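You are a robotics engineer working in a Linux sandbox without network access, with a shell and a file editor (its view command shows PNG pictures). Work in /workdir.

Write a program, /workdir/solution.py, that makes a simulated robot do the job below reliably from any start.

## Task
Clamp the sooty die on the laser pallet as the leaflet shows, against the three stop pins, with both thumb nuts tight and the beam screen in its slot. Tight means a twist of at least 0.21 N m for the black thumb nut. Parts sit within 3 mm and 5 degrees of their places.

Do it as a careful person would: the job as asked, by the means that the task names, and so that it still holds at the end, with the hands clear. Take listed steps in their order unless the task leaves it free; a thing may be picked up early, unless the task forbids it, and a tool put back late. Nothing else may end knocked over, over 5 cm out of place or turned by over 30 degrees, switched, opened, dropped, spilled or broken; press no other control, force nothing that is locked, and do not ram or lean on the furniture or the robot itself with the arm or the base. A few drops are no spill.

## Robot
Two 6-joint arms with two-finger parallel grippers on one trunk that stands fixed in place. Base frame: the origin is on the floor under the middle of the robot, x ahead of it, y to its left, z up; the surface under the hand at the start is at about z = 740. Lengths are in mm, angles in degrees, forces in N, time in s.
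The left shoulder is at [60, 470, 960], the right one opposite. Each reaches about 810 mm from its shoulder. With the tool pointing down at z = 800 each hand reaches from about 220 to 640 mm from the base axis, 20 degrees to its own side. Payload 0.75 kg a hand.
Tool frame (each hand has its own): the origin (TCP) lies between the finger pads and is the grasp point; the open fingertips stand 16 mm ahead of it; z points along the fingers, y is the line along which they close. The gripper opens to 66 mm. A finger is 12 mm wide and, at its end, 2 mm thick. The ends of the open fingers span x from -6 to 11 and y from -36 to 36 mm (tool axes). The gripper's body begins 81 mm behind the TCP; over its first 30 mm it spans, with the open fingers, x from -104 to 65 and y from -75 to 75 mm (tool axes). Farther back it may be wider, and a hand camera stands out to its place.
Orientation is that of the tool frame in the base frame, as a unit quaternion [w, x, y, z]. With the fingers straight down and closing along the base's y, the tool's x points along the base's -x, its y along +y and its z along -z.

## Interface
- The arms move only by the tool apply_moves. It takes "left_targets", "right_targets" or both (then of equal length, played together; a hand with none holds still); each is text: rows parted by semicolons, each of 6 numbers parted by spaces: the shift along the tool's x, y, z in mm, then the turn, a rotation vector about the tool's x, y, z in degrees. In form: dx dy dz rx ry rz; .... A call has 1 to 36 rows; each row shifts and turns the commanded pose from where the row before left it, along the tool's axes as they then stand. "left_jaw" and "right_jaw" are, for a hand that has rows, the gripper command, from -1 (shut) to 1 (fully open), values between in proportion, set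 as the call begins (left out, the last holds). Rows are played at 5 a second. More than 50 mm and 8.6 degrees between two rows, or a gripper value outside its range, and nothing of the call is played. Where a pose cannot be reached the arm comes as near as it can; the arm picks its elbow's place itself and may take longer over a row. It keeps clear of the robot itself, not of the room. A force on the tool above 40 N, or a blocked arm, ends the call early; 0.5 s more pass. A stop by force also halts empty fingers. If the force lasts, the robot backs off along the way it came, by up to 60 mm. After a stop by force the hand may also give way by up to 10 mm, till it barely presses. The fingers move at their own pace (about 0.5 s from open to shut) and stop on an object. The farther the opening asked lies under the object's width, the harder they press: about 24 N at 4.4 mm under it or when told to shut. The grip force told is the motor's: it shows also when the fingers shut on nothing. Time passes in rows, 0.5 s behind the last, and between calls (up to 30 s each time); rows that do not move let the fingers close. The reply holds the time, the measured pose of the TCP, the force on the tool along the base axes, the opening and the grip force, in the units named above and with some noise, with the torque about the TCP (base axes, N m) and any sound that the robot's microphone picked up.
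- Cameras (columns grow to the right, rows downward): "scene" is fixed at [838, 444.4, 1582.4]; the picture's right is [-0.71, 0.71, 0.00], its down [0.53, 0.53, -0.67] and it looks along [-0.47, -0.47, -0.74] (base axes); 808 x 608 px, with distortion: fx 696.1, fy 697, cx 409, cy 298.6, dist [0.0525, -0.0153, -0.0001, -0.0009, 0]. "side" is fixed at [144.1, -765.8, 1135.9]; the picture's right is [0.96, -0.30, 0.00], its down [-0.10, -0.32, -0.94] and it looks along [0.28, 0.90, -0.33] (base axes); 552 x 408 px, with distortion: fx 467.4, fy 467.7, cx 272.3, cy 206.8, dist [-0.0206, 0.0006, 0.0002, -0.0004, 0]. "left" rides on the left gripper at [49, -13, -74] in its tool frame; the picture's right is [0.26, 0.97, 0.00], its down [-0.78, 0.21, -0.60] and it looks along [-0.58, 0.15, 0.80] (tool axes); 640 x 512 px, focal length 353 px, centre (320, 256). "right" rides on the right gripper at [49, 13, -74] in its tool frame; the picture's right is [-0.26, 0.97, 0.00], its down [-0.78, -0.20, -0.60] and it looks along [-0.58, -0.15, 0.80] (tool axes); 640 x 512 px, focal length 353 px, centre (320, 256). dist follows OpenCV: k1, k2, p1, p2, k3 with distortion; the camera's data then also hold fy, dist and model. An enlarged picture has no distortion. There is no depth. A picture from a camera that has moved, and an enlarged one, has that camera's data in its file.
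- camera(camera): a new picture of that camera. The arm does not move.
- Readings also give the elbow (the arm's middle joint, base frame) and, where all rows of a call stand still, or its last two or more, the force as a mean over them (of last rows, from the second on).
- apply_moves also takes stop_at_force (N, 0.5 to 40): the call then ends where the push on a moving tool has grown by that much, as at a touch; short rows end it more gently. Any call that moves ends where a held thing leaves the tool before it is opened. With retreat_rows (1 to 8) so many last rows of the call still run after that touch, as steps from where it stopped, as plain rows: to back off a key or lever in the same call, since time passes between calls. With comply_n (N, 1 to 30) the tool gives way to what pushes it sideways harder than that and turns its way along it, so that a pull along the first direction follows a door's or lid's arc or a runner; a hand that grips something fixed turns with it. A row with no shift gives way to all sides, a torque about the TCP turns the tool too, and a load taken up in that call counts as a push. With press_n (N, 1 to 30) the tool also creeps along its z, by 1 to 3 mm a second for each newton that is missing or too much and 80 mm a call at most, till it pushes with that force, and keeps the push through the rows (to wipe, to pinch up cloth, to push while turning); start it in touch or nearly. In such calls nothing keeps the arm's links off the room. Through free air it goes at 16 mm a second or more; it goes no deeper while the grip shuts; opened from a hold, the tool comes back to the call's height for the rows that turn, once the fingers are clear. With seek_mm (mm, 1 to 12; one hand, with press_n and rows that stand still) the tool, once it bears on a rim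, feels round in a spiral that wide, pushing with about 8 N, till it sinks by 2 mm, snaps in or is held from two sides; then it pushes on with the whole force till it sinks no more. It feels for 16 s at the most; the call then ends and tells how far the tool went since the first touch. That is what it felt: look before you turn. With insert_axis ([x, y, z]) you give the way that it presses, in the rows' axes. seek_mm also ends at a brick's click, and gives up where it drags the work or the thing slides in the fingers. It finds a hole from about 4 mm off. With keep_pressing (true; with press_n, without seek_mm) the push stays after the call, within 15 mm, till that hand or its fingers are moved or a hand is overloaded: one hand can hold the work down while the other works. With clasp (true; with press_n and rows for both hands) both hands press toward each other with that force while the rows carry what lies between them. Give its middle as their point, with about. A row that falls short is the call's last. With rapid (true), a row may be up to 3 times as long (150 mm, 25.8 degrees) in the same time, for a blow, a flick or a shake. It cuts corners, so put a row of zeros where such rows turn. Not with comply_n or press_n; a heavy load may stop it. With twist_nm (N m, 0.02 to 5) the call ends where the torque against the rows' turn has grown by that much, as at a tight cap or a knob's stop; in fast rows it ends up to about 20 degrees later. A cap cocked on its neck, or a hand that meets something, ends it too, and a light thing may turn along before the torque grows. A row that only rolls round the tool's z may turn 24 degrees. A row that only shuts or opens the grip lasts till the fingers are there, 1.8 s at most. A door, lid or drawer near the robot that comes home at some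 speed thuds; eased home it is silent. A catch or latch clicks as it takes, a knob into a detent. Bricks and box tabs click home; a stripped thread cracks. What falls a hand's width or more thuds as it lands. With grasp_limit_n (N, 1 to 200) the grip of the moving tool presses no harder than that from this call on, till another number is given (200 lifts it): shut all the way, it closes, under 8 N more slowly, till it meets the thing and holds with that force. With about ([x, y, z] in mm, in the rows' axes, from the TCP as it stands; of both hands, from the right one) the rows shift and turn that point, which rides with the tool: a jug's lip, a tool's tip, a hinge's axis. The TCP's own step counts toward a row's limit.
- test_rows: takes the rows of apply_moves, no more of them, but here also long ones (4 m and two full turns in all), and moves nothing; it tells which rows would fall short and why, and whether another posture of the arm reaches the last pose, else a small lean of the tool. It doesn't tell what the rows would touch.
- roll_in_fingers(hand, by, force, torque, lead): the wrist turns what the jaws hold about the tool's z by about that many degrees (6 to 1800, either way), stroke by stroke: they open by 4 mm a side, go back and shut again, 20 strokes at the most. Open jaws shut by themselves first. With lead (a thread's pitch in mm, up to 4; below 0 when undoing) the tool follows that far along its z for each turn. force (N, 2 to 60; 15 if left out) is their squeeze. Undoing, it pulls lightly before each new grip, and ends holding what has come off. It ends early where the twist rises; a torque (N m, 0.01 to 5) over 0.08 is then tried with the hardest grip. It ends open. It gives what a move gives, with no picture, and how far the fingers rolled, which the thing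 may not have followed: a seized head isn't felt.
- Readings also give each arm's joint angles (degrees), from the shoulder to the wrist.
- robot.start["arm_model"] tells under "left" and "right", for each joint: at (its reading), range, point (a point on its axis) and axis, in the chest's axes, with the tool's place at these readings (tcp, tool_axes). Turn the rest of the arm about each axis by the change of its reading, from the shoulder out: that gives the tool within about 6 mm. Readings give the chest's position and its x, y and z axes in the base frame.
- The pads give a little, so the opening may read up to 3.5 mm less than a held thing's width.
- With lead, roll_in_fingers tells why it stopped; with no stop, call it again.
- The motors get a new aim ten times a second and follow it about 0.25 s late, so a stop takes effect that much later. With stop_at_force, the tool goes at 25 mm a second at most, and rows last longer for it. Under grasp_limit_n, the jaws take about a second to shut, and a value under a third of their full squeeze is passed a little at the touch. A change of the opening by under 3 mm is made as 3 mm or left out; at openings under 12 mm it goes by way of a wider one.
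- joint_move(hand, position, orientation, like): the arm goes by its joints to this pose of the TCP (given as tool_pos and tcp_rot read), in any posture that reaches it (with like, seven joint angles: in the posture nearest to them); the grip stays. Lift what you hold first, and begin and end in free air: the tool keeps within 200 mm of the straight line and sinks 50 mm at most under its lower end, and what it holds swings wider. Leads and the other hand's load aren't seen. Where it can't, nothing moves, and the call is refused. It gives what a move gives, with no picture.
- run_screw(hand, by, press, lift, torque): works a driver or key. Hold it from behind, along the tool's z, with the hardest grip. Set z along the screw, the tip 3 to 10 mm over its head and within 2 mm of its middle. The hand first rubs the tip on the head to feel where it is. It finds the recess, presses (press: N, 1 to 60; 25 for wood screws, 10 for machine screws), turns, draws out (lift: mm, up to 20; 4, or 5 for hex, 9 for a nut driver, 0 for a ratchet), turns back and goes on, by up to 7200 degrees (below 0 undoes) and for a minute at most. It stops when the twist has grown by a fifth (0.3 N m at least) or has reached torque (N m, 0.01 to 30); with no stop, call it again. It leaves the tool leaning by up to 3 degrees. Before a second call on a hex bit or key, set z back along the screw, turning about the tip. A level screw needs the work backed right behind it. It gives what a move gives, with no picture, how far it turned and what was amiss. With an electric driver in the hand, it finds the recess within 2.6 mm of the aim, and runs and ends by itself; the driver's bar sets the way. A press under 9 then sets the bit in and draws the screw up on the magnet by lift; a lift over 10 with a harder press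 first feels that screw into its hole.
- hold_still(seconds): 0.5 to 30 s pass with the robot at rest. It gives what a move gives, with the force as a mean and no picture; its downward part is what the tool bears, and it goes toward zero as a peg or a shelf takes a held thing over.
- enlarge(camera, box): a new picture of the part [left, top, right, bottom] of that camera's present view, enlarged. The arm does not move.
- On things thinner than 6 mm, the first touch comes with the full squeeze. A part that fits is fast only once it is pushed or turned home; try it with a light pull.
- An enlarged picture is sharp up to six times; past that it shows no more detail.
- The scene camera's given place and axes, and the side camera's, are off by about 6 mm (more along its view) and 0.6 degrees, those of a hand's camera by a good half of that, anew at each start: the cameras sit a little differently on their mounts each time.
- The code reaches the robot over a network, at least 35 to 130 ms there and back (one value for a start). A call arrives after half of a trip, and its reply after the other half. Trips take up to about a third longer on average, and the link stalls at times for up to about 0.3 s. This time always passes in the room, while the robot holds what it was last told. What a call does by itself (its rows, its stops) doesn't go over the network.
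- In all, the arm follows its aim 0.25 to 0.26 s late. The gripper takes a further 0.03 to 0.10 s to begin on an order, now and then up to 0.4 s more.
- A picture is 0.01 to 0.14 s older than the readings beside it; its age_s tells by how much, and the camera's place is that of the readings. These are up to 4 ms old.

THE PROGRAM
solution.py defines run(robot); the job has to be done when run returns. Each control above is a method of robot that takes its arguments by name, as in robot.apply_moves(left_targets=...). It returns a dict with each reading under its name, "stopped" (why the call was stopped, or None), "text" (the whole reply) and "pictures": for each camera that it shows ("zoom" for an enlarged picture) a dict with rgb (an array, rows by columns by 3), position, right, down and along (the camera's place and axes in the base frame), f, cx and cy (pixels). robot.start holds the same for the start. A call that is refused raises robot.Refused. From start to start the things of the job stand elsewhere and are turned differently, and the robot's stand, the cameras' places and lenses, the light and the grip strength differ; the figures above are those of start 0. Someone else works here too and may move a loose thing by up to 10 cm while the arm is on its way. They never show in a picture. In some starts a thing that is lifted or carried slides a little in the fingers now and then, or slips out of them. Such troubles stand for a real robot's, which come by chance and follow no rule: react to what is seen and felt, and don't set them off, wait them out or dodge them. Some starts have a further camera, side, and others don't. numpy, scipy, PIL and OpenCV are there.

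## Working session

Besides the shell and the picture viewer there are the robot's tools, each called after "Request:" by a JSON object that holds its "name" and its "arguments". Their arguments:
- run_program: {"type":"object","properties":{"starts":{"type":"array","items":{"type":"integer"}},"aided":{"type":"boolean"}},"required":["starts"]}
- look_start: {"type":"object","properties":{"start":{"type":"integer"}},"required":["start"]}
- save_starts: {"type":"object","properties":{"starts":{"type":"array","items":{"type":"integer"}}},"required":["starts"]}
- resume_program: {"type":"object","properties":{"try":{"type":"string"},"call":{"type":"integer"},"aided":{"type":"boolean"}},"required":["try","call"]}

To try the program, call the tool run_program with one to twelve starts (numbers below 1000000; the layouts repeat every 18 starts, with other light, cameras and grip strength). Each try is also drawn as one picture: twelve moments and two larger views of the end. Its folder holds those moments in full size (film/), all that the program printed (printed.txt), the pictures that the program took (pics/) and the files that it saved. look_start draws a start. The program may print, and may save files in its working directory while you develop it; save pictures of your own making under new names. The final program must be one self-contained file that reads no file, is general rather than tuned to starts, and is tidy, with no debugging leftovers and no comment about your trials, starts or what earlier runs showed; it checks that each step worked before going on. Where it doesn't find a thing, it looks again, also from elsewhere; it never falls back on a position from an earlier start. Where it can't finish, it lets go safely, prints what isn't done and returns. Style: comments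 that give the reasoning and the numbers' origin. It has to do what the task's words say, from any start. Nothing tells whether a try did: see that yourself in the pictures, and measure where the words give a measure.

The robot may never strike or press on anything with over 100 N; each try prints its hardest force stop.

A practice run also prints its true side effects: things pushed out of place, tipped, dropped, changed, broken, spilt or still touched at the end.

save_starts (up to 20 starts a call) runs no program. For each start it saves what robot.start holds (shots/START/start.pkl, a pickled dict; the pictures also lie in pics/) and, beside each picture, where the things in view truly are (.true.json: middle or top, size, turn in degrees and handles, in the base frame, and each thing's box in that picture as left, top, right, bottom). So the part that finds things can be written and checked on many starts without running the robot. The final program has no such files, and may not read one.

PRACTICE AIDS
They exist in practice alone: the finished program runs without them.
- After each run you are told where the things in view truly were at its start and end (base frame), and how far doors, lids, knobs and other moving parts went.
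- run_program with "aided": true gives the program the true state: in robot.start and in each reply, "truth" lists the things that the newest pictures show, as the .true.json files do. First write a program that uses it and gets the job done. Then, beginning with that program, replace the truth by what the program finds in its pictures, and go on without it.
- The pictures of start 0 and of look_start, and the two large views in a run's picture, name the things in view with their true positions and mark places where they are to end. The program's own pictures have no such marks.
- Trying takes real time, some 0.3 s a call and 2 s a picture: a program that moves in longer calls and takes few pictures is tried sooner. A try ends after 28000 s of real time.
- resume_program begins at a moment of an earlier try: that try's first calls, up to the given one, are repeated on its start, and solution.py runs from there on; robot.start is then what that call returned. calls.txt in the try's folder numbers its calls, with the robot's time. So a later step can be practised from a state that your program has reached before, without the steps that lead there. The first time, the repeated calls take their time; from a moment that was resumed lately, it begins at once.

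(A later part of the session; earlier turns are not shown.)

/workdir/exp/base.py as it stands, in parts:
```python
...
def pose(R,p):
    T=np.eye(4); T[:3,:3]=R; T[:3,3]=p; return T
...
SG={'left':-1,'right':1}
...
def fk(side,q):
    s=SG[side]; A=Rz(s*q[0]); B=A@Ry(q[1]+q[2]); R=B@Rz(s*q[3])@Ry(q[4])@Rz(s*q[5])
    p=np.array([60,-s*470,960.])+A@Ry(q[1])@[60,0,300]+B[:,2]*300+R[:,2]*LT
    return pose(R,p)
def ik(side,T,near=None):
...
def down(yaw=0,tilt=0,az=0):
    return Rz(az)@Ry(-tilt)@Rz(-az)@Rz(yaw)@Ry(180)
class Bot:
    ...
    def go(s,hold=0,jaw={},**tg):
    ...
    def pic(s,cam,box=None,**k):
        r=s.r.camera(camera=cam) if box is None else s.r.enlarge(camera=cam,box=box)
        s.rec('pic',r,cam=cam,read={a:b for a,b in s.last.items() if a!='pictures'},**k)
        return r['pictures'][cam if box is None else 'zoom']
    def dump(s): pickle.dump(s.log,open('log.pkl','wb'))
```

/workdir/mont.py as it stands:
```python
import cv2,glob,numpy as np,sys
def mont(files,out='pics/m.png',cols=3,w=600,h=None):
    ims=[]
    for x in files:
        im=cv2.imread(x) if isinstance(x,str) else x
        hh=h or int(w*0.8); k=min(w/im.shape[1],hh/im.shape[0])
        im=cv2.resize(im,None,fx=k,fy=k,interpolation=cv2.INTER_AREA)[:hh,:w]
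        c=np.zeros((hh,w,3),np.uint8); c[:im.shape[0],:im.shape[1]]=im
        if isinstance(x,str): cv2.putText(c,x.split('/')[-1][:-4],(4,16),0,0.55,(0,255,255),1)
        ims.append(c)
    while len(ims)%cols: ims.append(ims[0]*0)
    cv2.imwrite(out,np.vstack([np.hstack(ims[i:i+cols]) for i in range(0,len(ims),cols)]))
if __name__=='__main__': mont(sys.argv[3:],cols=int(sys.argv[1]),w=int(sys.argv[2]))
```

View /workdir/pics/m.png

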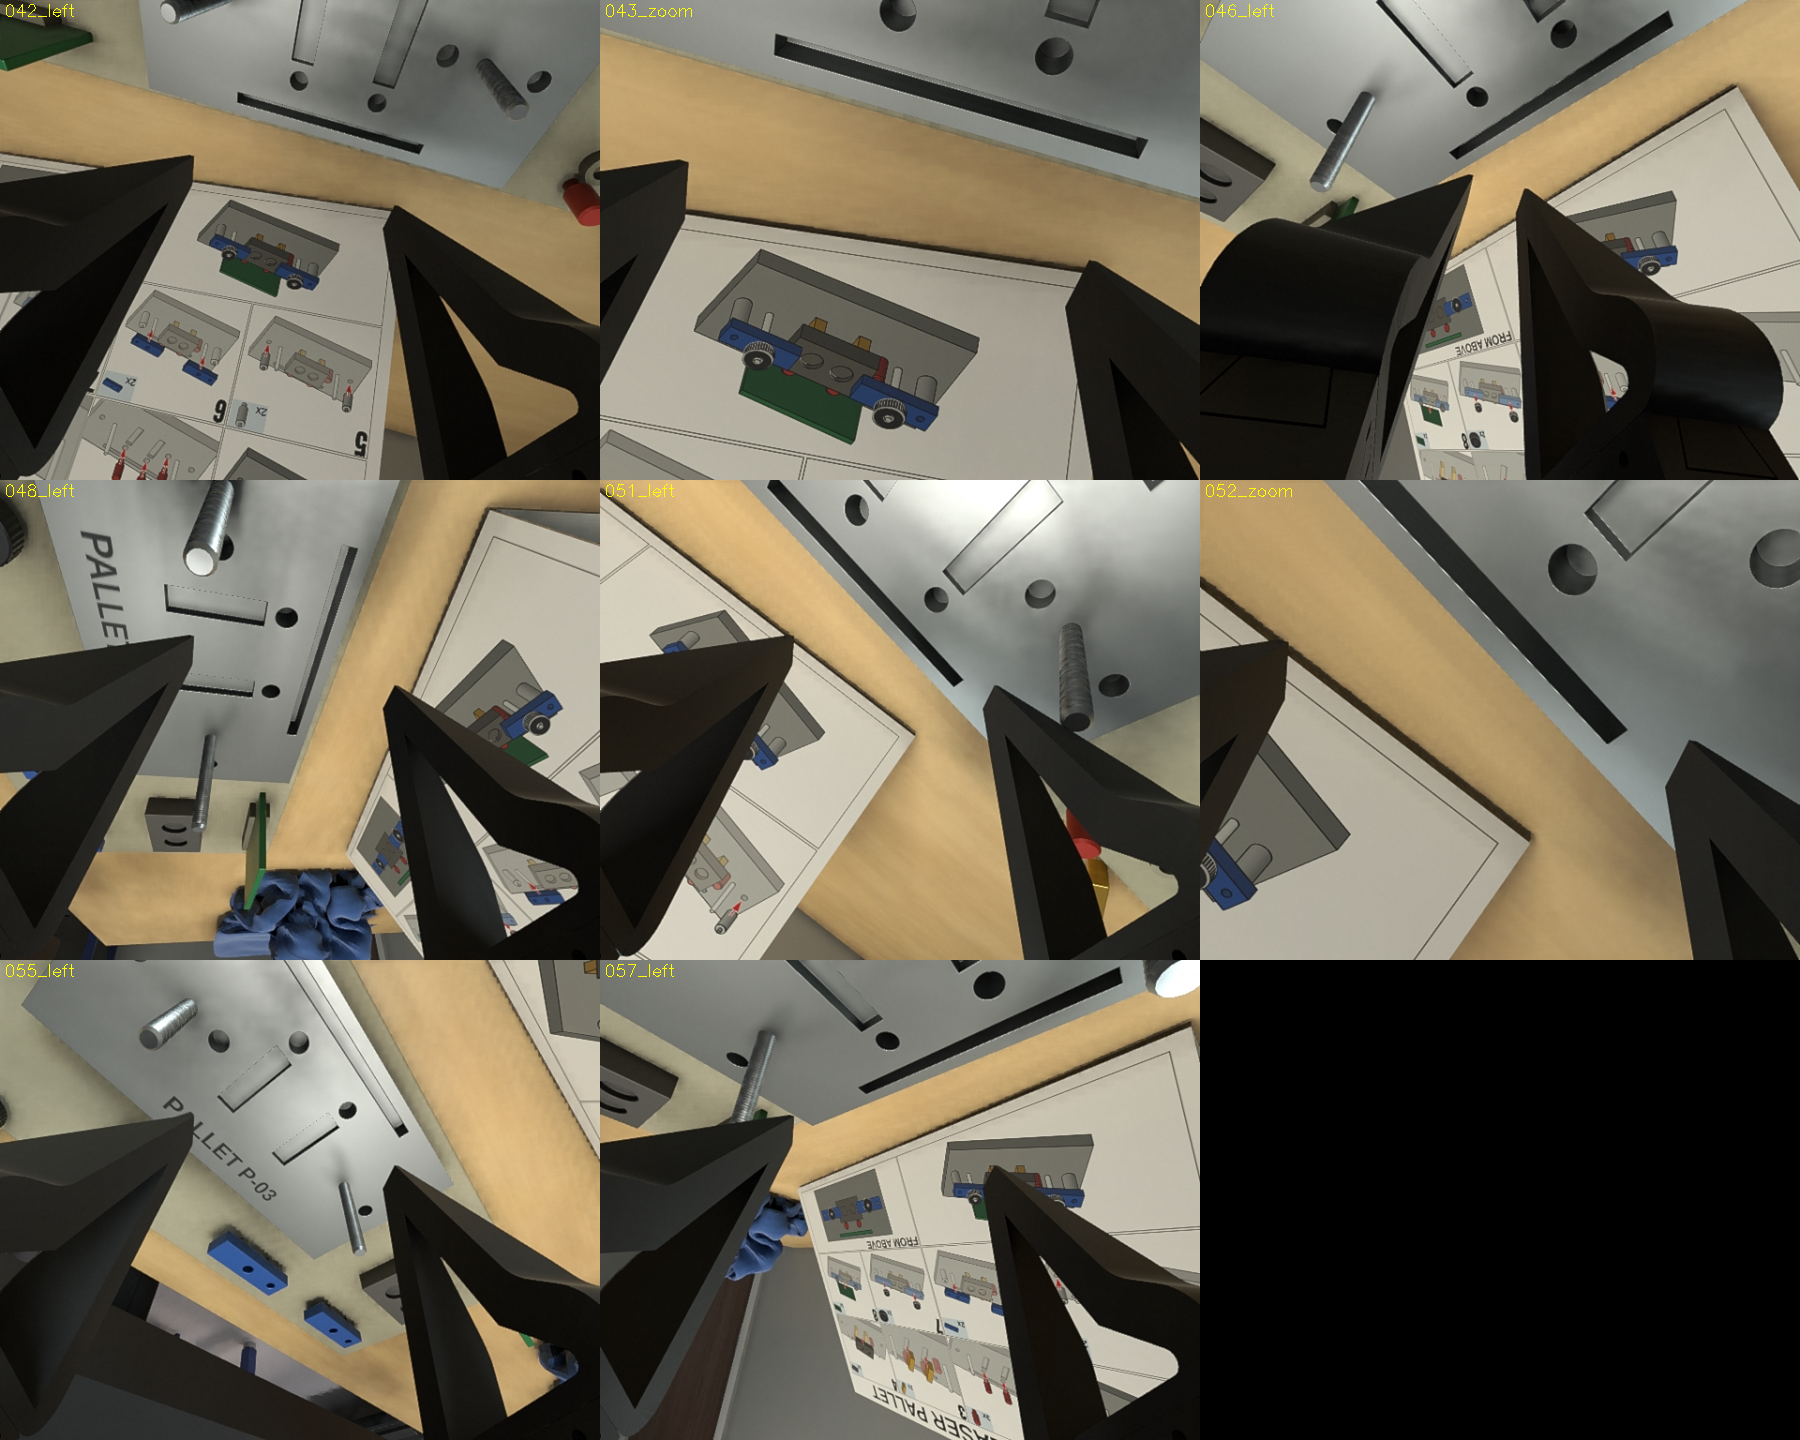

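```bash
cd /workdir; cat > t1.py <<'EOF'
import cv2,numpy as np,json
im=cv2.imread('runs/002_start10/pics/011_zoom.png')
c=json.load(open('runs/002_start10/pics/011_zoom.json')); print(c)
src=np.float32([(134,460),(500,512),(635,125),(331,90)]); P=np.float32([(62.5,120),(-62.5,120),(-62.5,-120),(62.5,-120)])
H=cv2.getPerspectiveTransform(src,P)
pts=dict(h1=(338,230),h2=(302,304),h3=(372,359),p1=(331,448),p2=(469,132),s1=(354,396),s2=(451,176),slot_a=(306,171),slot_b=(322,172),slot_c=(209,356),slot_d=(225,357),k1=(369,224),k2=(485,238),k3=(330,297),k4=(455,312))
for k,v in pts.items(): print(k,np.round(cv2.perspectiveTransform(np.float32([[v]]),H)[0,0],1))
S=np.array([[0,-6,780],[-6,0,420],[0,0,1.]])
o=cv2.warpPerspective(im,S@H,(1560,840))
for x in range(-60,61,20): cv2.line(o,(0,420-6*x),(20,420-6*x),(0,0,255)); cv2.putText(o,str(x),(22,424-6*x),0,.5,(0,0,255))
for y in range(-120,121,20): cv2.line(o,(780-6*y,0),(780-6*y,20),(0,0,255)); cv2.putText(o,str(y),(770-6*y,35),0,.5,(0,0,255))
cv2.imwrite('pics/m.png',o)
EOF
python3 t1.py
```

```text
{'position': [260.5, 843.9, 1338.8], 'right': [-0.9813, -0.1925, 0.0], 'down': [-0.1099, 0.5603, -0.821], 'along': [0.158, -0.8056, -0.571], 'f': 2663.0, 'cx': 571.1, 'cy': 261.1, 'age_s': 0.083}
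h1 [ 32.7 -24.4]
h2 [32.6 23.5]
h3 [-0.5 49.7]
p1 [  0.1 100. ]
p2 [   0.6 -101.1]
s1 [ 0.1 71.2]
s2 [  0.1 -69. ]
slot_a [ 55.7 -60.5]
slot_b [ 49.4 -61.2]
slot_c [55.8 60.1]
slot_d [50.1 59.5]
k1 [ 22.4 -30.7]
k2 [-22.3 -30.9]
k3 [24.  17.3]
k4 [-22.3  16.6]
```

View /workdir/pics/m.png

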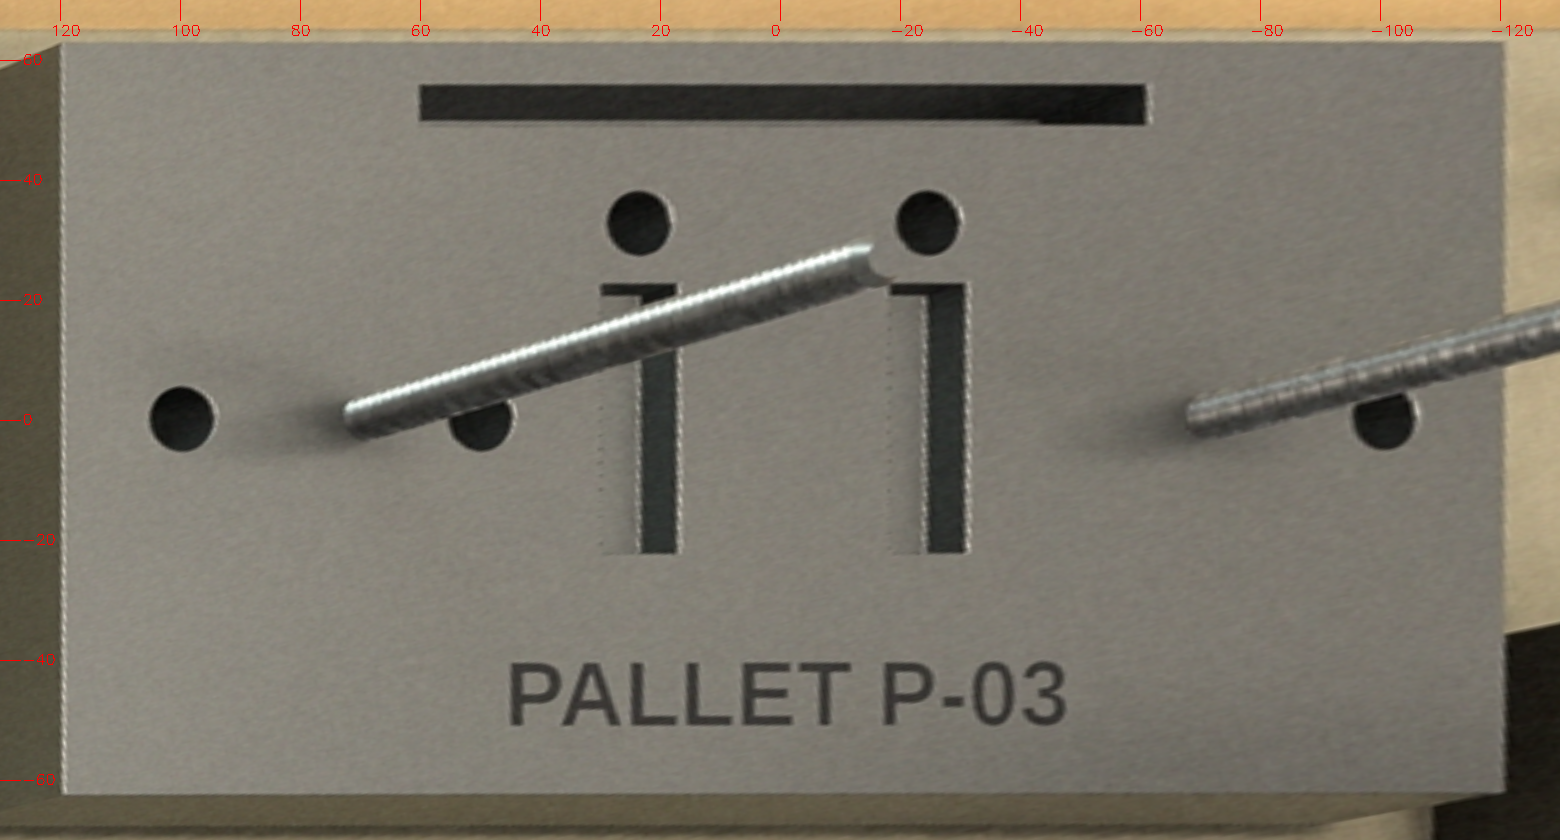

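```bash
cd /workdir; cat > exp/e2.py <<'EOF'
CAM={'left':pose(np.array([[0.26,0.97,0],[-0.78,0.21,-0.60],[-0.58,0.15,0.80]]).T,[49,-13,-74]),'right':pose(np.array([[-0.26,0.97,0],[-0.78,-0.2,-0.60],[-0.58,-0.15,0.80]]).T,[49,13,-74])}
def proj(T,p,f=353,c=(320,256)):
    v=T[:3,:3].T@(np.array(p)-T[:3,3]); return v[:2]/v[2]*f+c
def ok(h,T):
    q=ik(h,T)
    return q is not None and q[2]>25 and q[1]<66 and 12<q[4]<120 and abs(q[3])<100 and abs(q[5])<165
def run(robot):
    b=Bot(robot); tr=robot.start['truth']; rng=np.random.default_rng(int(abs(robot.start['left_tool_pos'][0])*10))
    P=np.array([t for t in tr if t['name']=='laser pallet'][0]['centre']); P[2]=772
    park={'left':pose(down(0),[300,400,1000]),'right':pose(down(0),[300,-400,1000])}
    b.go(**park)
    for h in SG:
        s=SG[h]; az=np.arctan2(P[1]+s*470,P[0]-60)/D
        b.go(**{h:pose(down(0,10,az),P+[-60,-s*60,180])})
        k=0
        while k<26:
            yaw=rng.uniform(-150,150)+az; tilt=rng.uniform(-10,40); R=down(yaw,tilt,az+rng.uniform(-50,50))
            ray=R@CAM[h][:3,:3]@np.array([0,-0.38,1.]); 
            if ray[2]>-0.6: continue
            hz=rng.uniform(160,270); c=P+np.r_[rng.uniform(-25,25),rng.uniform(-50,50),0]+ray/ray[2]*hz
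            T=pose(R,c-R@CAM[h][:3,3])
            body=np.array([[x,y,z] for x in(-104,65) for y in(-75,75) for z in (-81,)]+[[-160,0,-100],[0,36,16],[0,-36,16]])@R.T+T[:3,3]
            if not ok(h,T) or body[:,2].min()<868 or ((body[:,0]-P[0]-90)*1.39+740>body[:,2]).any(): continue
            k+=1
            q0=ik(h,b.cmd[h]); q1=ik(h,T)
            if min(fk(h,q0+(q1-q0)*u)[2,3] for u in np.linspace(0,1,9))<880: k-=1; continue
            b.go(**{h:T},hold=3); b.pic(h,tag='pallet')
            if k in(5,15):
                for d in (0.8,1.6,0.8,0,-0.8,-1.6,-0.8,0):
                    b.go(**{h:q1+d*np.array([.5,1.2,-.7,1,-1,1.5])},hold=2); b.pic(h,tag='play')
        b.go(**{h:pose(down(0,10,az),P+[-60,-s*60,200])})
        b.go(**{h:park[h]})
        print('wall',time.time()-b.t0)
        b.go(**{h:pose(down(-s*90,0),[440,-s*420,900])})
        for j in (1,0.5,0,-0.4,-0.7,-1):
            b.go(**{h:b.cmd[h]},hold=5,jaw={h:j}); b.pic(h,tag='finger'); b.pic(h,[180,120,460,344],tag='fingerzoom')
        b.go(**{h:park[h]},jaw={h:1})
    for t in tr:
        if t['name'] in('laser pallet','cream kit board','pallet leaflet') or 'size' not in t: continue
        c=np.array(t['centre']); h='left' if c[1]-P[1]>-20 else 'right'; s=SG[h]
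        az=np.arctan2(c[1]+s*470,c[0]-60)/D
        R=down(az,10,az); ray=R@CAM[h][:3,:3]@np.array([0,-0.3,1.])
        T=pose(R,c+ray/ray[2]*(950-c[2])-R@CAM[h][:3,3])
        if not ok(h,T): continue
        o='left' if h=='right' else 'right'
        if np.abs(b.cmd[o]-park[o]).max()>1: b.go(**{o:pose(b.cmd[o][:3,:3],b.cmd[o][:3,3]+[-30,0,70])}); b.go(**{o:park[o]})
        b.go(**{h:T},hold=3); b.pic(h,tag='part',thing=t)
        u=proj(T@CAM[h],c); w=max(80,max(t['size'])*1.4)
        b.pic(h,[int(max(0,u[0]-w)),int(max(0,u[1]-w*.8)),int(u[0]+w),int(u[1]+w*.8)],tag='partzoom',thing=t)
    b.go(**{h:pose(b.cmd[h][:3,:3],b.cmd[h][:3,3]+[-30,0,70])}); b.go(**park)
    S=robot.start['pictures']['side']; h='right' if S['position'][1]<0 else 'left'
    c=np.array([330,-SG[h]*250,1000.]); v=c-S['position']; v/=np.linalg.norm(v); r=np.cross(v,[0,0,1]); r/=np.linalg.norm(r); z=np.cross(v,r)
    for R in (np.array([np.cross(r,z),r,z]).T,np.array([r,np.cross(z,r),z]).T,np.array([-r,np.cross(z,-r),z]).T):
        T=pose(R,c+z*90)
        if ok(h,T):
            b.go(**{h:T},hold=3); C=pose(np.array([S['right'],S['down'],S['along']]).T,S['position']); u=proj(C,c,S['f'],(S['cx'],S['cy'])); w=S['f']*190/np.linalg.norm(c-S['position'])
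            try: b.pic('side',[int(u[0]-w),int(u[1]-w*.75),int(u[0]+w),int(u[1]+w*.75)],tag='grip')
            except robot.Refused as e: print(e)
    print('wall',time.time()-b.t0)
    b.dump()
EOF
python3 - <<'EOF'
s=open('/workdir/exp/base.py').read()
s=s.replace("        return r['pictures'][cam if box is None else 'zoom']","        p=r['pictures'][cam if box is None else 'zoom']; s.log[-1]['jpg']=cv2.imencode('.png',p['rgb'])[1]\n        return p")
open('/workdir/exp/base.py','w').write(s)
EOF
cat exp/base.py exp/e2.py > solution.py
```

```text
(no output)
```

Request:
{"name": "run_program", "arguments": {"starts": [0,11,13,8,12,7], "aided": true}}

```text
start 0: the program crashed; ended at 48 s after 37 calls; force stops 0; side effects: none; picture: runs/005_start0/film.png
truly, at the start (base frame, mm): stop pin middle [491.0, 292.0, 771.0], turned -36.0 degrees; stop pin middle [424.0, 274.0, 771.0], turned -54.0 degrees; stop pin middle [462.0, 203.0, 771.0], turned -90.0 degrees; sooty die middle [399.0, -154.0, 761.0], turned 73.0 degrees; rest bar middle [454.0, 337.0, 762.0], turned -117.0 degrees; heel post middle [427.0, 237.0, 779.0], turned -55.0 degrees; strap clamp middle [310.0, -65.0, 766.0], turned -90.0 degrees; rest bar middle [355.0, 389.0, 750.0], turned 165.0 degrees; heel post middle [390.0, 359.0, 767.0], turned 8.0 degrees; strap clamp middle [310.0, -198.0, 766.0], turned -90.0 degrees; beam screen middle [472.0, -198.0, 787.0], turned -90.0 degrees; black thumb nut middle [274.0, 183.0, 759.0], turned -128.0 degrees; black thumb nut middle [325.0, 90.0, 759.0], turned -14.0 degrees; laser pallet middle [424.0, 30.0, 794.0], turned -90.0 degrees; cream kit board middle [382.0, 30.0, 754.0], turned -90.0 degrees
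truly, at the end (base frame, mm): stop pin middle [491.0, 292.0, 771.0], turned -36.0 degrees; stop pin middle [424.0, 274.0, 771.0], turned -54.0 degrees; stop pin middle [462.0, 203.0, 771.0], turned -90.0 degrees; sooty die middle [399.0, -154.0, 761.0], turned 73.0 degrees; rest bar middle [454.0, 337.0, 762.0], turned -117.0 degrees; heel post middle [427.0, 237.0, 779.0], turned -55.0 degrees; strap clamp middle [310.0, -65.0, 766.0], turned -90.0 degrees; rest bar middle [355.0, 389.0, 750.0], turned 165.0 degrees; heel post middle [390.0, 359.0, 767.0], turned 8.0 degrees; strap clamp middle [310.0, -198.0, 766.0], turned -90.0 degrees; beam screen middle [472.0, -198.0, 787.0], turned -90.0 degrees; black thumb nut middle [274.0, 183.0, 759.0], turned -128.0 degrees; black thumb nut middle [325.0, 90.0, 759.0], turned -14.0 degrees; laser pallet middle [424.0, 30.0, 794.0], turned -90.0 degrees; cream kit board middle [382.0, 30.0, 754.0], turned -90.0 degrees; pallet leaflet middle [700.0, -54.0, 873.0], turned -75.0 degrees
Traceback (most recent call last):
  File "solution.py", line 88, in run
    b.go(**{h:T},hold=3); b.pic(h,tag='pallet')
    ~~~~^^^^^^^^^^^^^^^^
  File "solution.py", line 51, in go
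    r=s.r.apply_moves(**kw,**opts)
Refused: the rows must be a list of 1 to 36 entries

start 11: the program ran to its end; ended at 347 s after 276 calls; force stops 0; side effects: none; picture: runs/005_start11/film.png
truly, at the start (base frame, mm): stop pin middle [563.0, 321.0, 759.0], turned -42.0 degrees; stop pin middle [485.0, 282.0, 771.0], turned 77.0 degrees; stop pin middle [574.0, 217.0, 748.0], turned -90.0 degrees; sooty die middle [435.0, -274.0, 761.0], turned 92.0 degrees; rest bar middle [372.0, 300.0, 762.0], turned -90.0 degrees; heel post middle [421.0, 357.0, 767.0], turned -61.0 degrees; strap clamp middle [360.0, -65.0, 766.0], turned -90.0 degrees; rest bar middle [364.0, 387.0, 750.0], turned 64.0 degrees; heel post middle [365.0, 271.0, 779.0], turned 81.0 degrees; strap clamp middle [360.0, -198.0, 766.0], turned -90.0 degrees; beam screen middle [522.0, -198.0, 787.0], turned -90.0 degrees; black thumb nut middle [298.0, 128.0, 753.0], turned -95.0 degrees; black thumb nut middle [301.0, -16.0, 753.0], turned -93.0 degrees; cream kit board middle [432.0, 30.0, 754.0], turned -90.0 degrees; laser pallet middle [474.0, 30.0, 794.0], turned -90.0 degrees; blue t-shirt middle [643.0, -471.0, 786.0], its own corners (two of the hem, then the upper outer ends) [[686.0, -373.0, 742.0], [667.0, -405.0, 741.0], [603.0, -374.0, 771.0], [617.0, -375.0, 744.0]], the middle of its top edge [622.0, -530.0, 819.0], 12% lying open
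truly, at the end (base frame, mm): stop pin middle [563.0, 321.0, 759.0], turned -42.0 degrees; stop pin middle [485.0, 282.0, 771.0], turned 77.0 degrees; stop pin middle [574.0, 217.0, 748.0], turned -90.0 degrees; sooty die middle [435.0, -274.0, 761.0], turned 92.0 degrees; rest bar middle [372.0, 300.0, 762.0], turned -90.0 degrees; heel post middle [421.0, 357.0, 767.0], turned -61.0 degrees; strap clamp middle [360.0, -65.0, 766.0], turned -90.0 degrees; rest bar middle [364.0, 387.0, 750.0], turned 64.0 degrees; heel post middle [365.0, 271.0, 779.0], turned 81.0 degrees; strap clamp middle [360.0, -198.0, 766.0], turned -90.0 degrees; beam screen middle [522.0, -198.0, 787.0], turned -90.0 degrees; black thumb nut middle [298.0, 128.0, 753.0], turned -95.0 degrees; black thumb nut middle [301.0, -16.0, 753.0], turned -93.0 degrees; cream kit board middle [432.0, 30.0, 754.0], turned -90.0 degrees; laser pallet middle [474.0, 30.0, 794.0], turned -90.0 degrees; blue t-shirt middle [643.0, -471.0, 786.0], its own corners (two of the hem, then the upper outer ends) [[686.0, -373.0, 742.0], [667.0, -405.0, 741.0], [603.0, -374.0, 771.0], [617.0, -375.0, 744.0]], the middle of its top edge [622.0, -530.0, 819.0], 12% lying open
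wall 170.9863724708557
wall 389.8285708427429
-2 is not a number from 0 to 408
-2 is not a number from 0 to 408
-2 is not a number from 0 to 408
wall 522.4270315170288

start 13: the program crashed; ended at 107 s after 75 calls; force stops 0; side effects: none; picture: runs/005_start13/film.png
truly, at the start (base frame, mm): stop pin middle [493.0, 375.0, 771.0], turned 9.0 degrees; stop pin middle [447.0, 292.0, 771.0], turned -44.0 degrees; stop pin middle [432.0, 251.0, 771.0], turned 23.0 degrees; sooty die middle [394.0, -148.0, 761.0], turned -90.0 degrees; rest bar middle [358.0, 373.0, 762.0], turned -5.0 degrees; heel post middle [487.0, 421.0, 767.0], turned 177.0 degrees; strap clamp middle [310.0, -15.0, 766.0], turned -90.0 degrees; rest bar middle [414.0, 350.0, 762.0], turned 21.0 degrees; heel post middle [538.0, 293.0, 749.0], turned 96.0 degrees; strap clamp middle [310.0, -148.0, 766.0], turned -90.0 degrees; beam screen middle [472.0, -148.0, 787.0], turned -90.0 degrees; black thumb nut middle [312.0, 206.0, 759.0], turned -86.0 degrees; black thumb nut middle [275.0, 101.0, 759.0], turned -177.0 degrees; laser pallet middle [424.0, 80.0, 794.0], turned -90.0 degrees; cream kit board middle [382.0, 80.0, 754.0], turned -90.0 degrees; pallet leaflet middle [706.0, 27.0, 873.0], turned -75.0 degrees
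truly, at the end (base frame, mm): stop pin middle [493.0, 375.0, 771.0], turned 9.0 degrees; stop pin middle [447.0, 292.0, 771.0], turned -44.0 degrees; stop pin middle [432.0, 251.0, 771.0], turned 23.0 degrees; sooty die middle [394.0, -148.0, 761.0], turned -90.0 degrees; rest bar middle [358.0, 373.0, 762.0], turned -5.0 degrees; heel post middle [487.0, 421.0, 767.0], turned 177.0 degrees; strap clamp middle [310.0, -15.0, 766.0], turned -90.0 degrees; rest bar middle [414.0, 350.0, 762.0], turned 21.0 degrees; heel post middle [538.0, 293.0, 749.0], turned 96.0 degrees; strap clamp middle [310.0, -148.0, 766.0], turned -90.0 degrees; beam screen middle [472.0, -148.0, 787.0], turned -90.0 degrees; black thumb nut middle [312.0, 206.0, 759.0], turned -86.0 degrees; black thumb nut middle [275.0, 101.0, 759.0], turned -177.0 degrees; laser pallet middle [424.0, 80.0, 794.0], turned -90.0 degrees; cream kit board middle [382.0, 80.0, 754.0], turned -90.0 degrees; blue t-shirt middle [593.0, -421.0, 786.0], its own corners (two of the hem, then the upper outer ends) [[636.0, -323.0, 742.0], [617.0, -355.0, 741.0], [553.0, -324.0, 771.0], [567.0, -325.0, 744.0]], the middle of its top edge [572.0, -480.0, 819.0], 12% lying open
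Traceback (most recent call last):
  File "solution.py", line 88, in run
    b.go(**{h:T},hold=3); b.pic(h,tag='pallet')
    ~~~~^^^^^^^^^^^^^^^^
  File "solution.py", line 51, in go
    r=s.r.apply_moves(**kw,**opts)
Refused: the rows must be a list of 1 to 36 entries

start 8: the program crashed; ended at 164 s after 108 calls; force stops 0; side effects: none; picture: runs/005_start8/film.png
truly, at the start (base frame, mm): stop pin middle [521.0, 453.0, 759.0], turned -17.0 degrees; stop pin middle [486.0, 436.0, 771.0], turned 122.0 degrees; stop pin middle [462.0, 303.0, 771.0], turned -90.0 degrees; sooty die middle [394.0, -98.0, 761.0], turned -90.0 degrees; rest bar middle [360.0, 459.0, 759.0], turned 162.0 degrees; heel post middle [319.0, 369.0, 779.0], turned 121.0 degrees; strap clamp middle [310.0, 35.0, 766.0], turned -90.0 degrees; rest bar middle [434.0, 325.0, 762.0], turned 3.0 degrees; heel post middle [365.0, 341.0, 779.0], turned -90.0 degrees; strap clamp middle [310.0, -98.0, 766.0], turned -90.0 degrees; beam screen middle [472.0, -98.0, 787.0], turned -90.0 degrees; black thumb nut middle [270.0, 210.0, 759.0], turned 123.0 degrees; black thumb nut middle [292.0, 117.0, 759.0], turned -32.0 degrees; laser pallet middle [424.0, 130.0, 794.0], turned -90.0 degrees; cream kit board middle [382.0, 130.0, 754.0], turned -90.0 degrees; pallet leaflet middle [660.0, 27.0, 873.0], turned -88.0 degrees
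truly, at the end (base frame, mm): stop pin middle [521.0, 453.0, 759.0], turned -17.0 degrees; stop pin middle [486.0, 436.0, 771.0], turned 122.0 degrees; stop pin middle [462.0, 303.0, 771.0], turned -90.0 degrees; sooty die middle [394.0, -98.0, 761.0], turned -90.0 degrees; rest bar middle [360.0, 459.0, 759.0], turned 162.0 degrees; heel post middle [319.0, 369.0, 779.0], turned 121.0 degrees; strap clamp middle [310.0, 35.0, 766.0], turned -90.0 degrees; rest bar middle [434.0, 325.0, 762.0], turned 3.0 degrees; heel post middle [365.0, 341.0, 779.0], turned -90.0 degrees; strap clamp middle [310.0, -98.0, 766.0], turned -90.0 degrees; beam screen middle [472.0, -98.0, 787.0], turned -90.0 degrees; black thumb nut middle [270.0, 210.0, 759.0], turned 123.0 degrees; black thumb nut middle [292.0, 117.0, 759.0], turned -32.0 degrees; blue t-shirt middle [593.0, -371.0, 786.0], its own corners (two of the hem, then the upper outer ends) [[636.0, -273.0, 742.0], [617.0, -305.0, 741.0], [553.0, -274.0, 771.0], [567.0, -275.0, 744.0]], the middle of its top edge [572.0, -430.0, 819.0], 12% lying open; laser pallet middle [424.0, 130.0, 794.0], turned -90.0 degrees; cream kit board middle [382.0, 130.0, 754.0], turned -90.0 degrees
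wall 184.02689957618713
Traceback (most recent call last):
  File "solution.py", line 75, in run
    b.go(**{h:pose(down(0,10,az),P+[-60,-s*60,180])})
    ~~~~^^^^^^^^^^^^^^^^^^^^^^^^^^^^^^^^^^^^^^^^^^^^^
  File "solution.py", line 46, in go
    P={h:[s.cmd[h]]+[fk(h,a+(b-a)*(i+1)/n) for i in range(n)] for h,(a,b) in qs.items()}
                             ~^~
TypeError: unsupported operand type(s) for -: 'NoneType' and 'float'

start 12: the program ran to its end; ended at 377 s after 274 calls; force stops 0; side effects: none; picture: runs/005_start12/film.png
truly, at the start (base frame, mm): stop pin middle [562.0, 315.0, 771.0], turned -90.0 degrees; stop pin middle [639.0, 259.0, 748.0], turned 86.0 degrees; stop pin middle [512.0, 175.0, 771.0], turned -69.0 degrees; sooty die middle [496.0, -249.0, 761.0], turned 146.0 degrees; rest bar middle [514.0, 239.0, 762.0], turned 174.0 degrees; heel post middle [605.0, 350.0, 767.0], turned -29.0 degrees; strap clamp middle [410.0, -65.0, 766.0], turned -90.0 degrees; rest bar middle [436.0, 364.0, 758.0], turned -27.0 degrees; heel post middle [478.0, 334.0, 779.0], turned 132.0 degrees; strap clamp middle [410.0, -198.0, 766.0], turned -90.0 degrees; beam screen middle [572.0, -198.0, 787.0], turned -90.0 degrees; black thumb nut middle [410.0, 115.0, 759.0], turned -90.0 degrees; black thumb nut middle [367.0, 26.0, 759.0], turned -173.0 degrees; cream kit board middle [482.0, 30.0, 754.0], turned -90.0 degrees; laser pallet middle [524.0, 30.0, 794.0], turned -90.0 degrees
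truly, at the end (base frame, mm): stop pin middle [562.0, 315.0, 771.0], turned -90.0 degrees; stop pin middle [639.0, 259.0, 748.0], turned 86.0 degrees; stop pin middle [512.0, 175.0, 771.0], turned -69.0 degrees; sooty die middle [496.0, -249.0, 761.0], turned 146.0 degrees; rest bar middle [514.0, 239.0, 762.0], turned 174.0 degrees; heel post middle [605.0, 350.0, 767.0], turned -29.0 degrees; strap clamp middle [410.0, -65.0, 766.0], turned -90.0 degrees; rest bar middle [436.0, 364.0, 758.0], turned -27.0 degrees; heel post middle [478.0, 334.0, 779.0], turned 132.0 degrees; strap clamp middle [410.0, -198.0, 766.0], turned -90.0 degrees; beam screen middle [572.0, -198.0, 787.0], turned -90.0 degrees; black thumb nut middle [410.0, 115.0, 759.0], turned -90.0 degrees; black thumb nut middle [367.0, 26.0, 759.0], turned -173.0 degrees; cream kit board middle [482.0, 30.0, 754.0], turned -90.0 degrees; laser pallet middle [524.0, 30.0, 794.0], turned -90.0 degrees
wall 175.44147372245789
wall 394.98032450675964
wall 520.1392149925232

start 7: the program ran to its end; ended at 358 s after 274 calls; force stops 0; side effects: none; picture: runs/005_start7/film.png
truly, at the start (base frame, mm): stop pin middle [544.0, 408.0, 759.0], turned 21.0 degrees; stop pin middle [504.0, 363.0, 759.0], turned -100.0 degrees; stop pin middle [526.0, 207.0, 771.0], turned -118.0 degrees; sooty die middle [444.0, -198.0, 761.0], turned -90.0 degrees; rest bar middle [443.0, 382.0, 750.0], turned 180.0 degrees; heel post middle [379.0, 298.0, 779.0], turned 0.0 degrees; strap clamp middle [360.0, -65.0, 766.0], turned -90.0 degrees; rest bar middle [416.0, 251.0, 762.0], turned -173.0 degrees; heel post middle [481.0, 258.0, 779.0], turned 75.0 degrees; strap clamp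 middle [360.0, -198.0, 766.0], turned -90.0 degrees; beam screen middle [522.0, -198.0, 787.0], turned -90.0 degrees; black thumb nut middle [376.0, 137.0, 759.0], turned -101.0 degrees; black thumb nut middle [281.0, 80.0, 747.0], turned 73.0 degrees; cream kit board middle [432.0, 30.0, 754.0], turned -90.0 degrees; laser pallet middle [474.0, 30.0, 794.0], turned -90.0 degrees
truly, at the end (base frame, mm): stop pin middle [544.0, 408.0, 759.0], turned 21.0 degrees; stop pin middle [504.0, 363.0, 759.0], turned -100.0 degrees; stop pin middle [526.0, 207.0, 771.0], turned -118.0 degrees; sooty die middle [444.0, -198.0, 761.0], turned -90.0 degrees; rest bar middle [443.0, 382.0, 750.0], turned 180.0 degrees; heel post middle [379.0, 298.0, 779.0], turned 0.0 degrees; strap clamp middle [360.0, -65.0, 766.0], turned -90.0 degrees; rest bar middle [416.0, 251.0, 762.0], turned -173.0 degrees; heel post middle [481.0, 258.0, 779.0], turned 75.0 degrees; strap clamp middle [360.0, -198.0, 766.0], turned -90.0 degrees; beam screen middle [522.0, -198.0, 787.0], turned -90.0 degrees; black thumb nut middle [376.0, 137.0, 759.0], turned -101.0 degrees; black thumb nut middle [281.0, 80.0, 747.0], turned 73.0 degrees; cream kit board middle [432.0, 30.0, 754.0], turned -90.0 degrees; laser pallet middle [474.0, 30.0, 794.0], turned -90.0 degrees; grey kit board middle [587.0, 330.0, 636.0], turned -90.0 degrees
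wall 180.83753991127014
wall 384.7668972015381
wall 512.9448783397675
```

```bash
cd /workdir; ls runs; tail -n 5 runs/005*/printed.txt; du -sh runs/*; df -h . | tail -1
```

```text
002_start10
003_start0
004_start0
004_start13
004_start5
005_start0
005_start11
005_start12
005_start13
005_start7
005_start8
==> runs/005_start0/printed.txt <==
           ~~~~~~~~~~~~^^
Refused: the rows must be a list of 1 to 36 entries

==> runs/005_start11/printed.txt <==
wall 389.8285708427429
-2 is not a number from 0 to 408
-2 is not a number from 0 to 408
-2 is not a number from 0 to 408
wall 522.4270315170288

==> runs/005_start12/printed.txt <==
wall 175.44147372245789
wall 394.98032450675964
wall 520.1392149925232

==> runs/005_start13/printed.txt <==
           ~~~~~~~~~~~~^^
Refused: the rows must be a list of 1 to 36 entries

==> runs/005_start7/printed.txt <==
wall 180.83753991127014
wall 384.7668972015381
wall 512.9448783397675

==> runs/005_start8/printed.txt <==
    ~~~~^^^^^^^^^^^^^^^^^^^^^^^^^^^^^^^^^^^^^^^^^^^^^
  File "solution.py", line 46, in go
    P={h:[s.cmd[h]]+[fk(h,a+(b-a)*(i+1)/n) for i in range(n)] for h,(a,b) in qs.items()}
                             ~^~
TypeError: unsupported operand type(s) for -: 'NoneType' and 'float'
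16M	runs/002_start10
6.0M	runs/003_start0
9.8M	runs/004_start0
9.9M	runs/004_start13
9.3M	runs/004_start5
14M	runs/005_start0
105M	runs/005_start11
116M	runs/005_start12
24M	runs/005_start13
114M	runs/005_start7
28M	runs/005_start8
/dev/vda        252G  1.9G   80G   3% /
```

```bash
cd /workdir; cat > ld.py <<'EOF'
exec(open('/workdir/exp/base.py').read())
from mont import mont
np.set_printoptions(precision=2,suppress=True,linewidth=200)
def load(d):
    L=pickle.load(open(f'/workdir/runs/{d}/log.pkl','rb'))
    for e in L:
        if 'jpg' in e:
            e['rgb']=cv2.imdecode(e['jpg'],1); c=list(e['cams'].values())[0]; e['c']=c
            e['C']=pose(np.array([c['right'],c['down'],c['along']]).T,c['position'])
    return L
EOF
python3 -c "
exec(open('ld.py').read())
L=load('005_start11')
mont([e['rgb'][:,:,::-1] for e in L if e.get('tag')=='partzoom'][:15],cols=4,w=480)
mont([e['rgb'][:,:,::-1] for e in L if e.get('tag') in('finger','fingerzoom')][:12],'pics/m2.png',cols=4,w=480)
"
```

```text
(no output)
```

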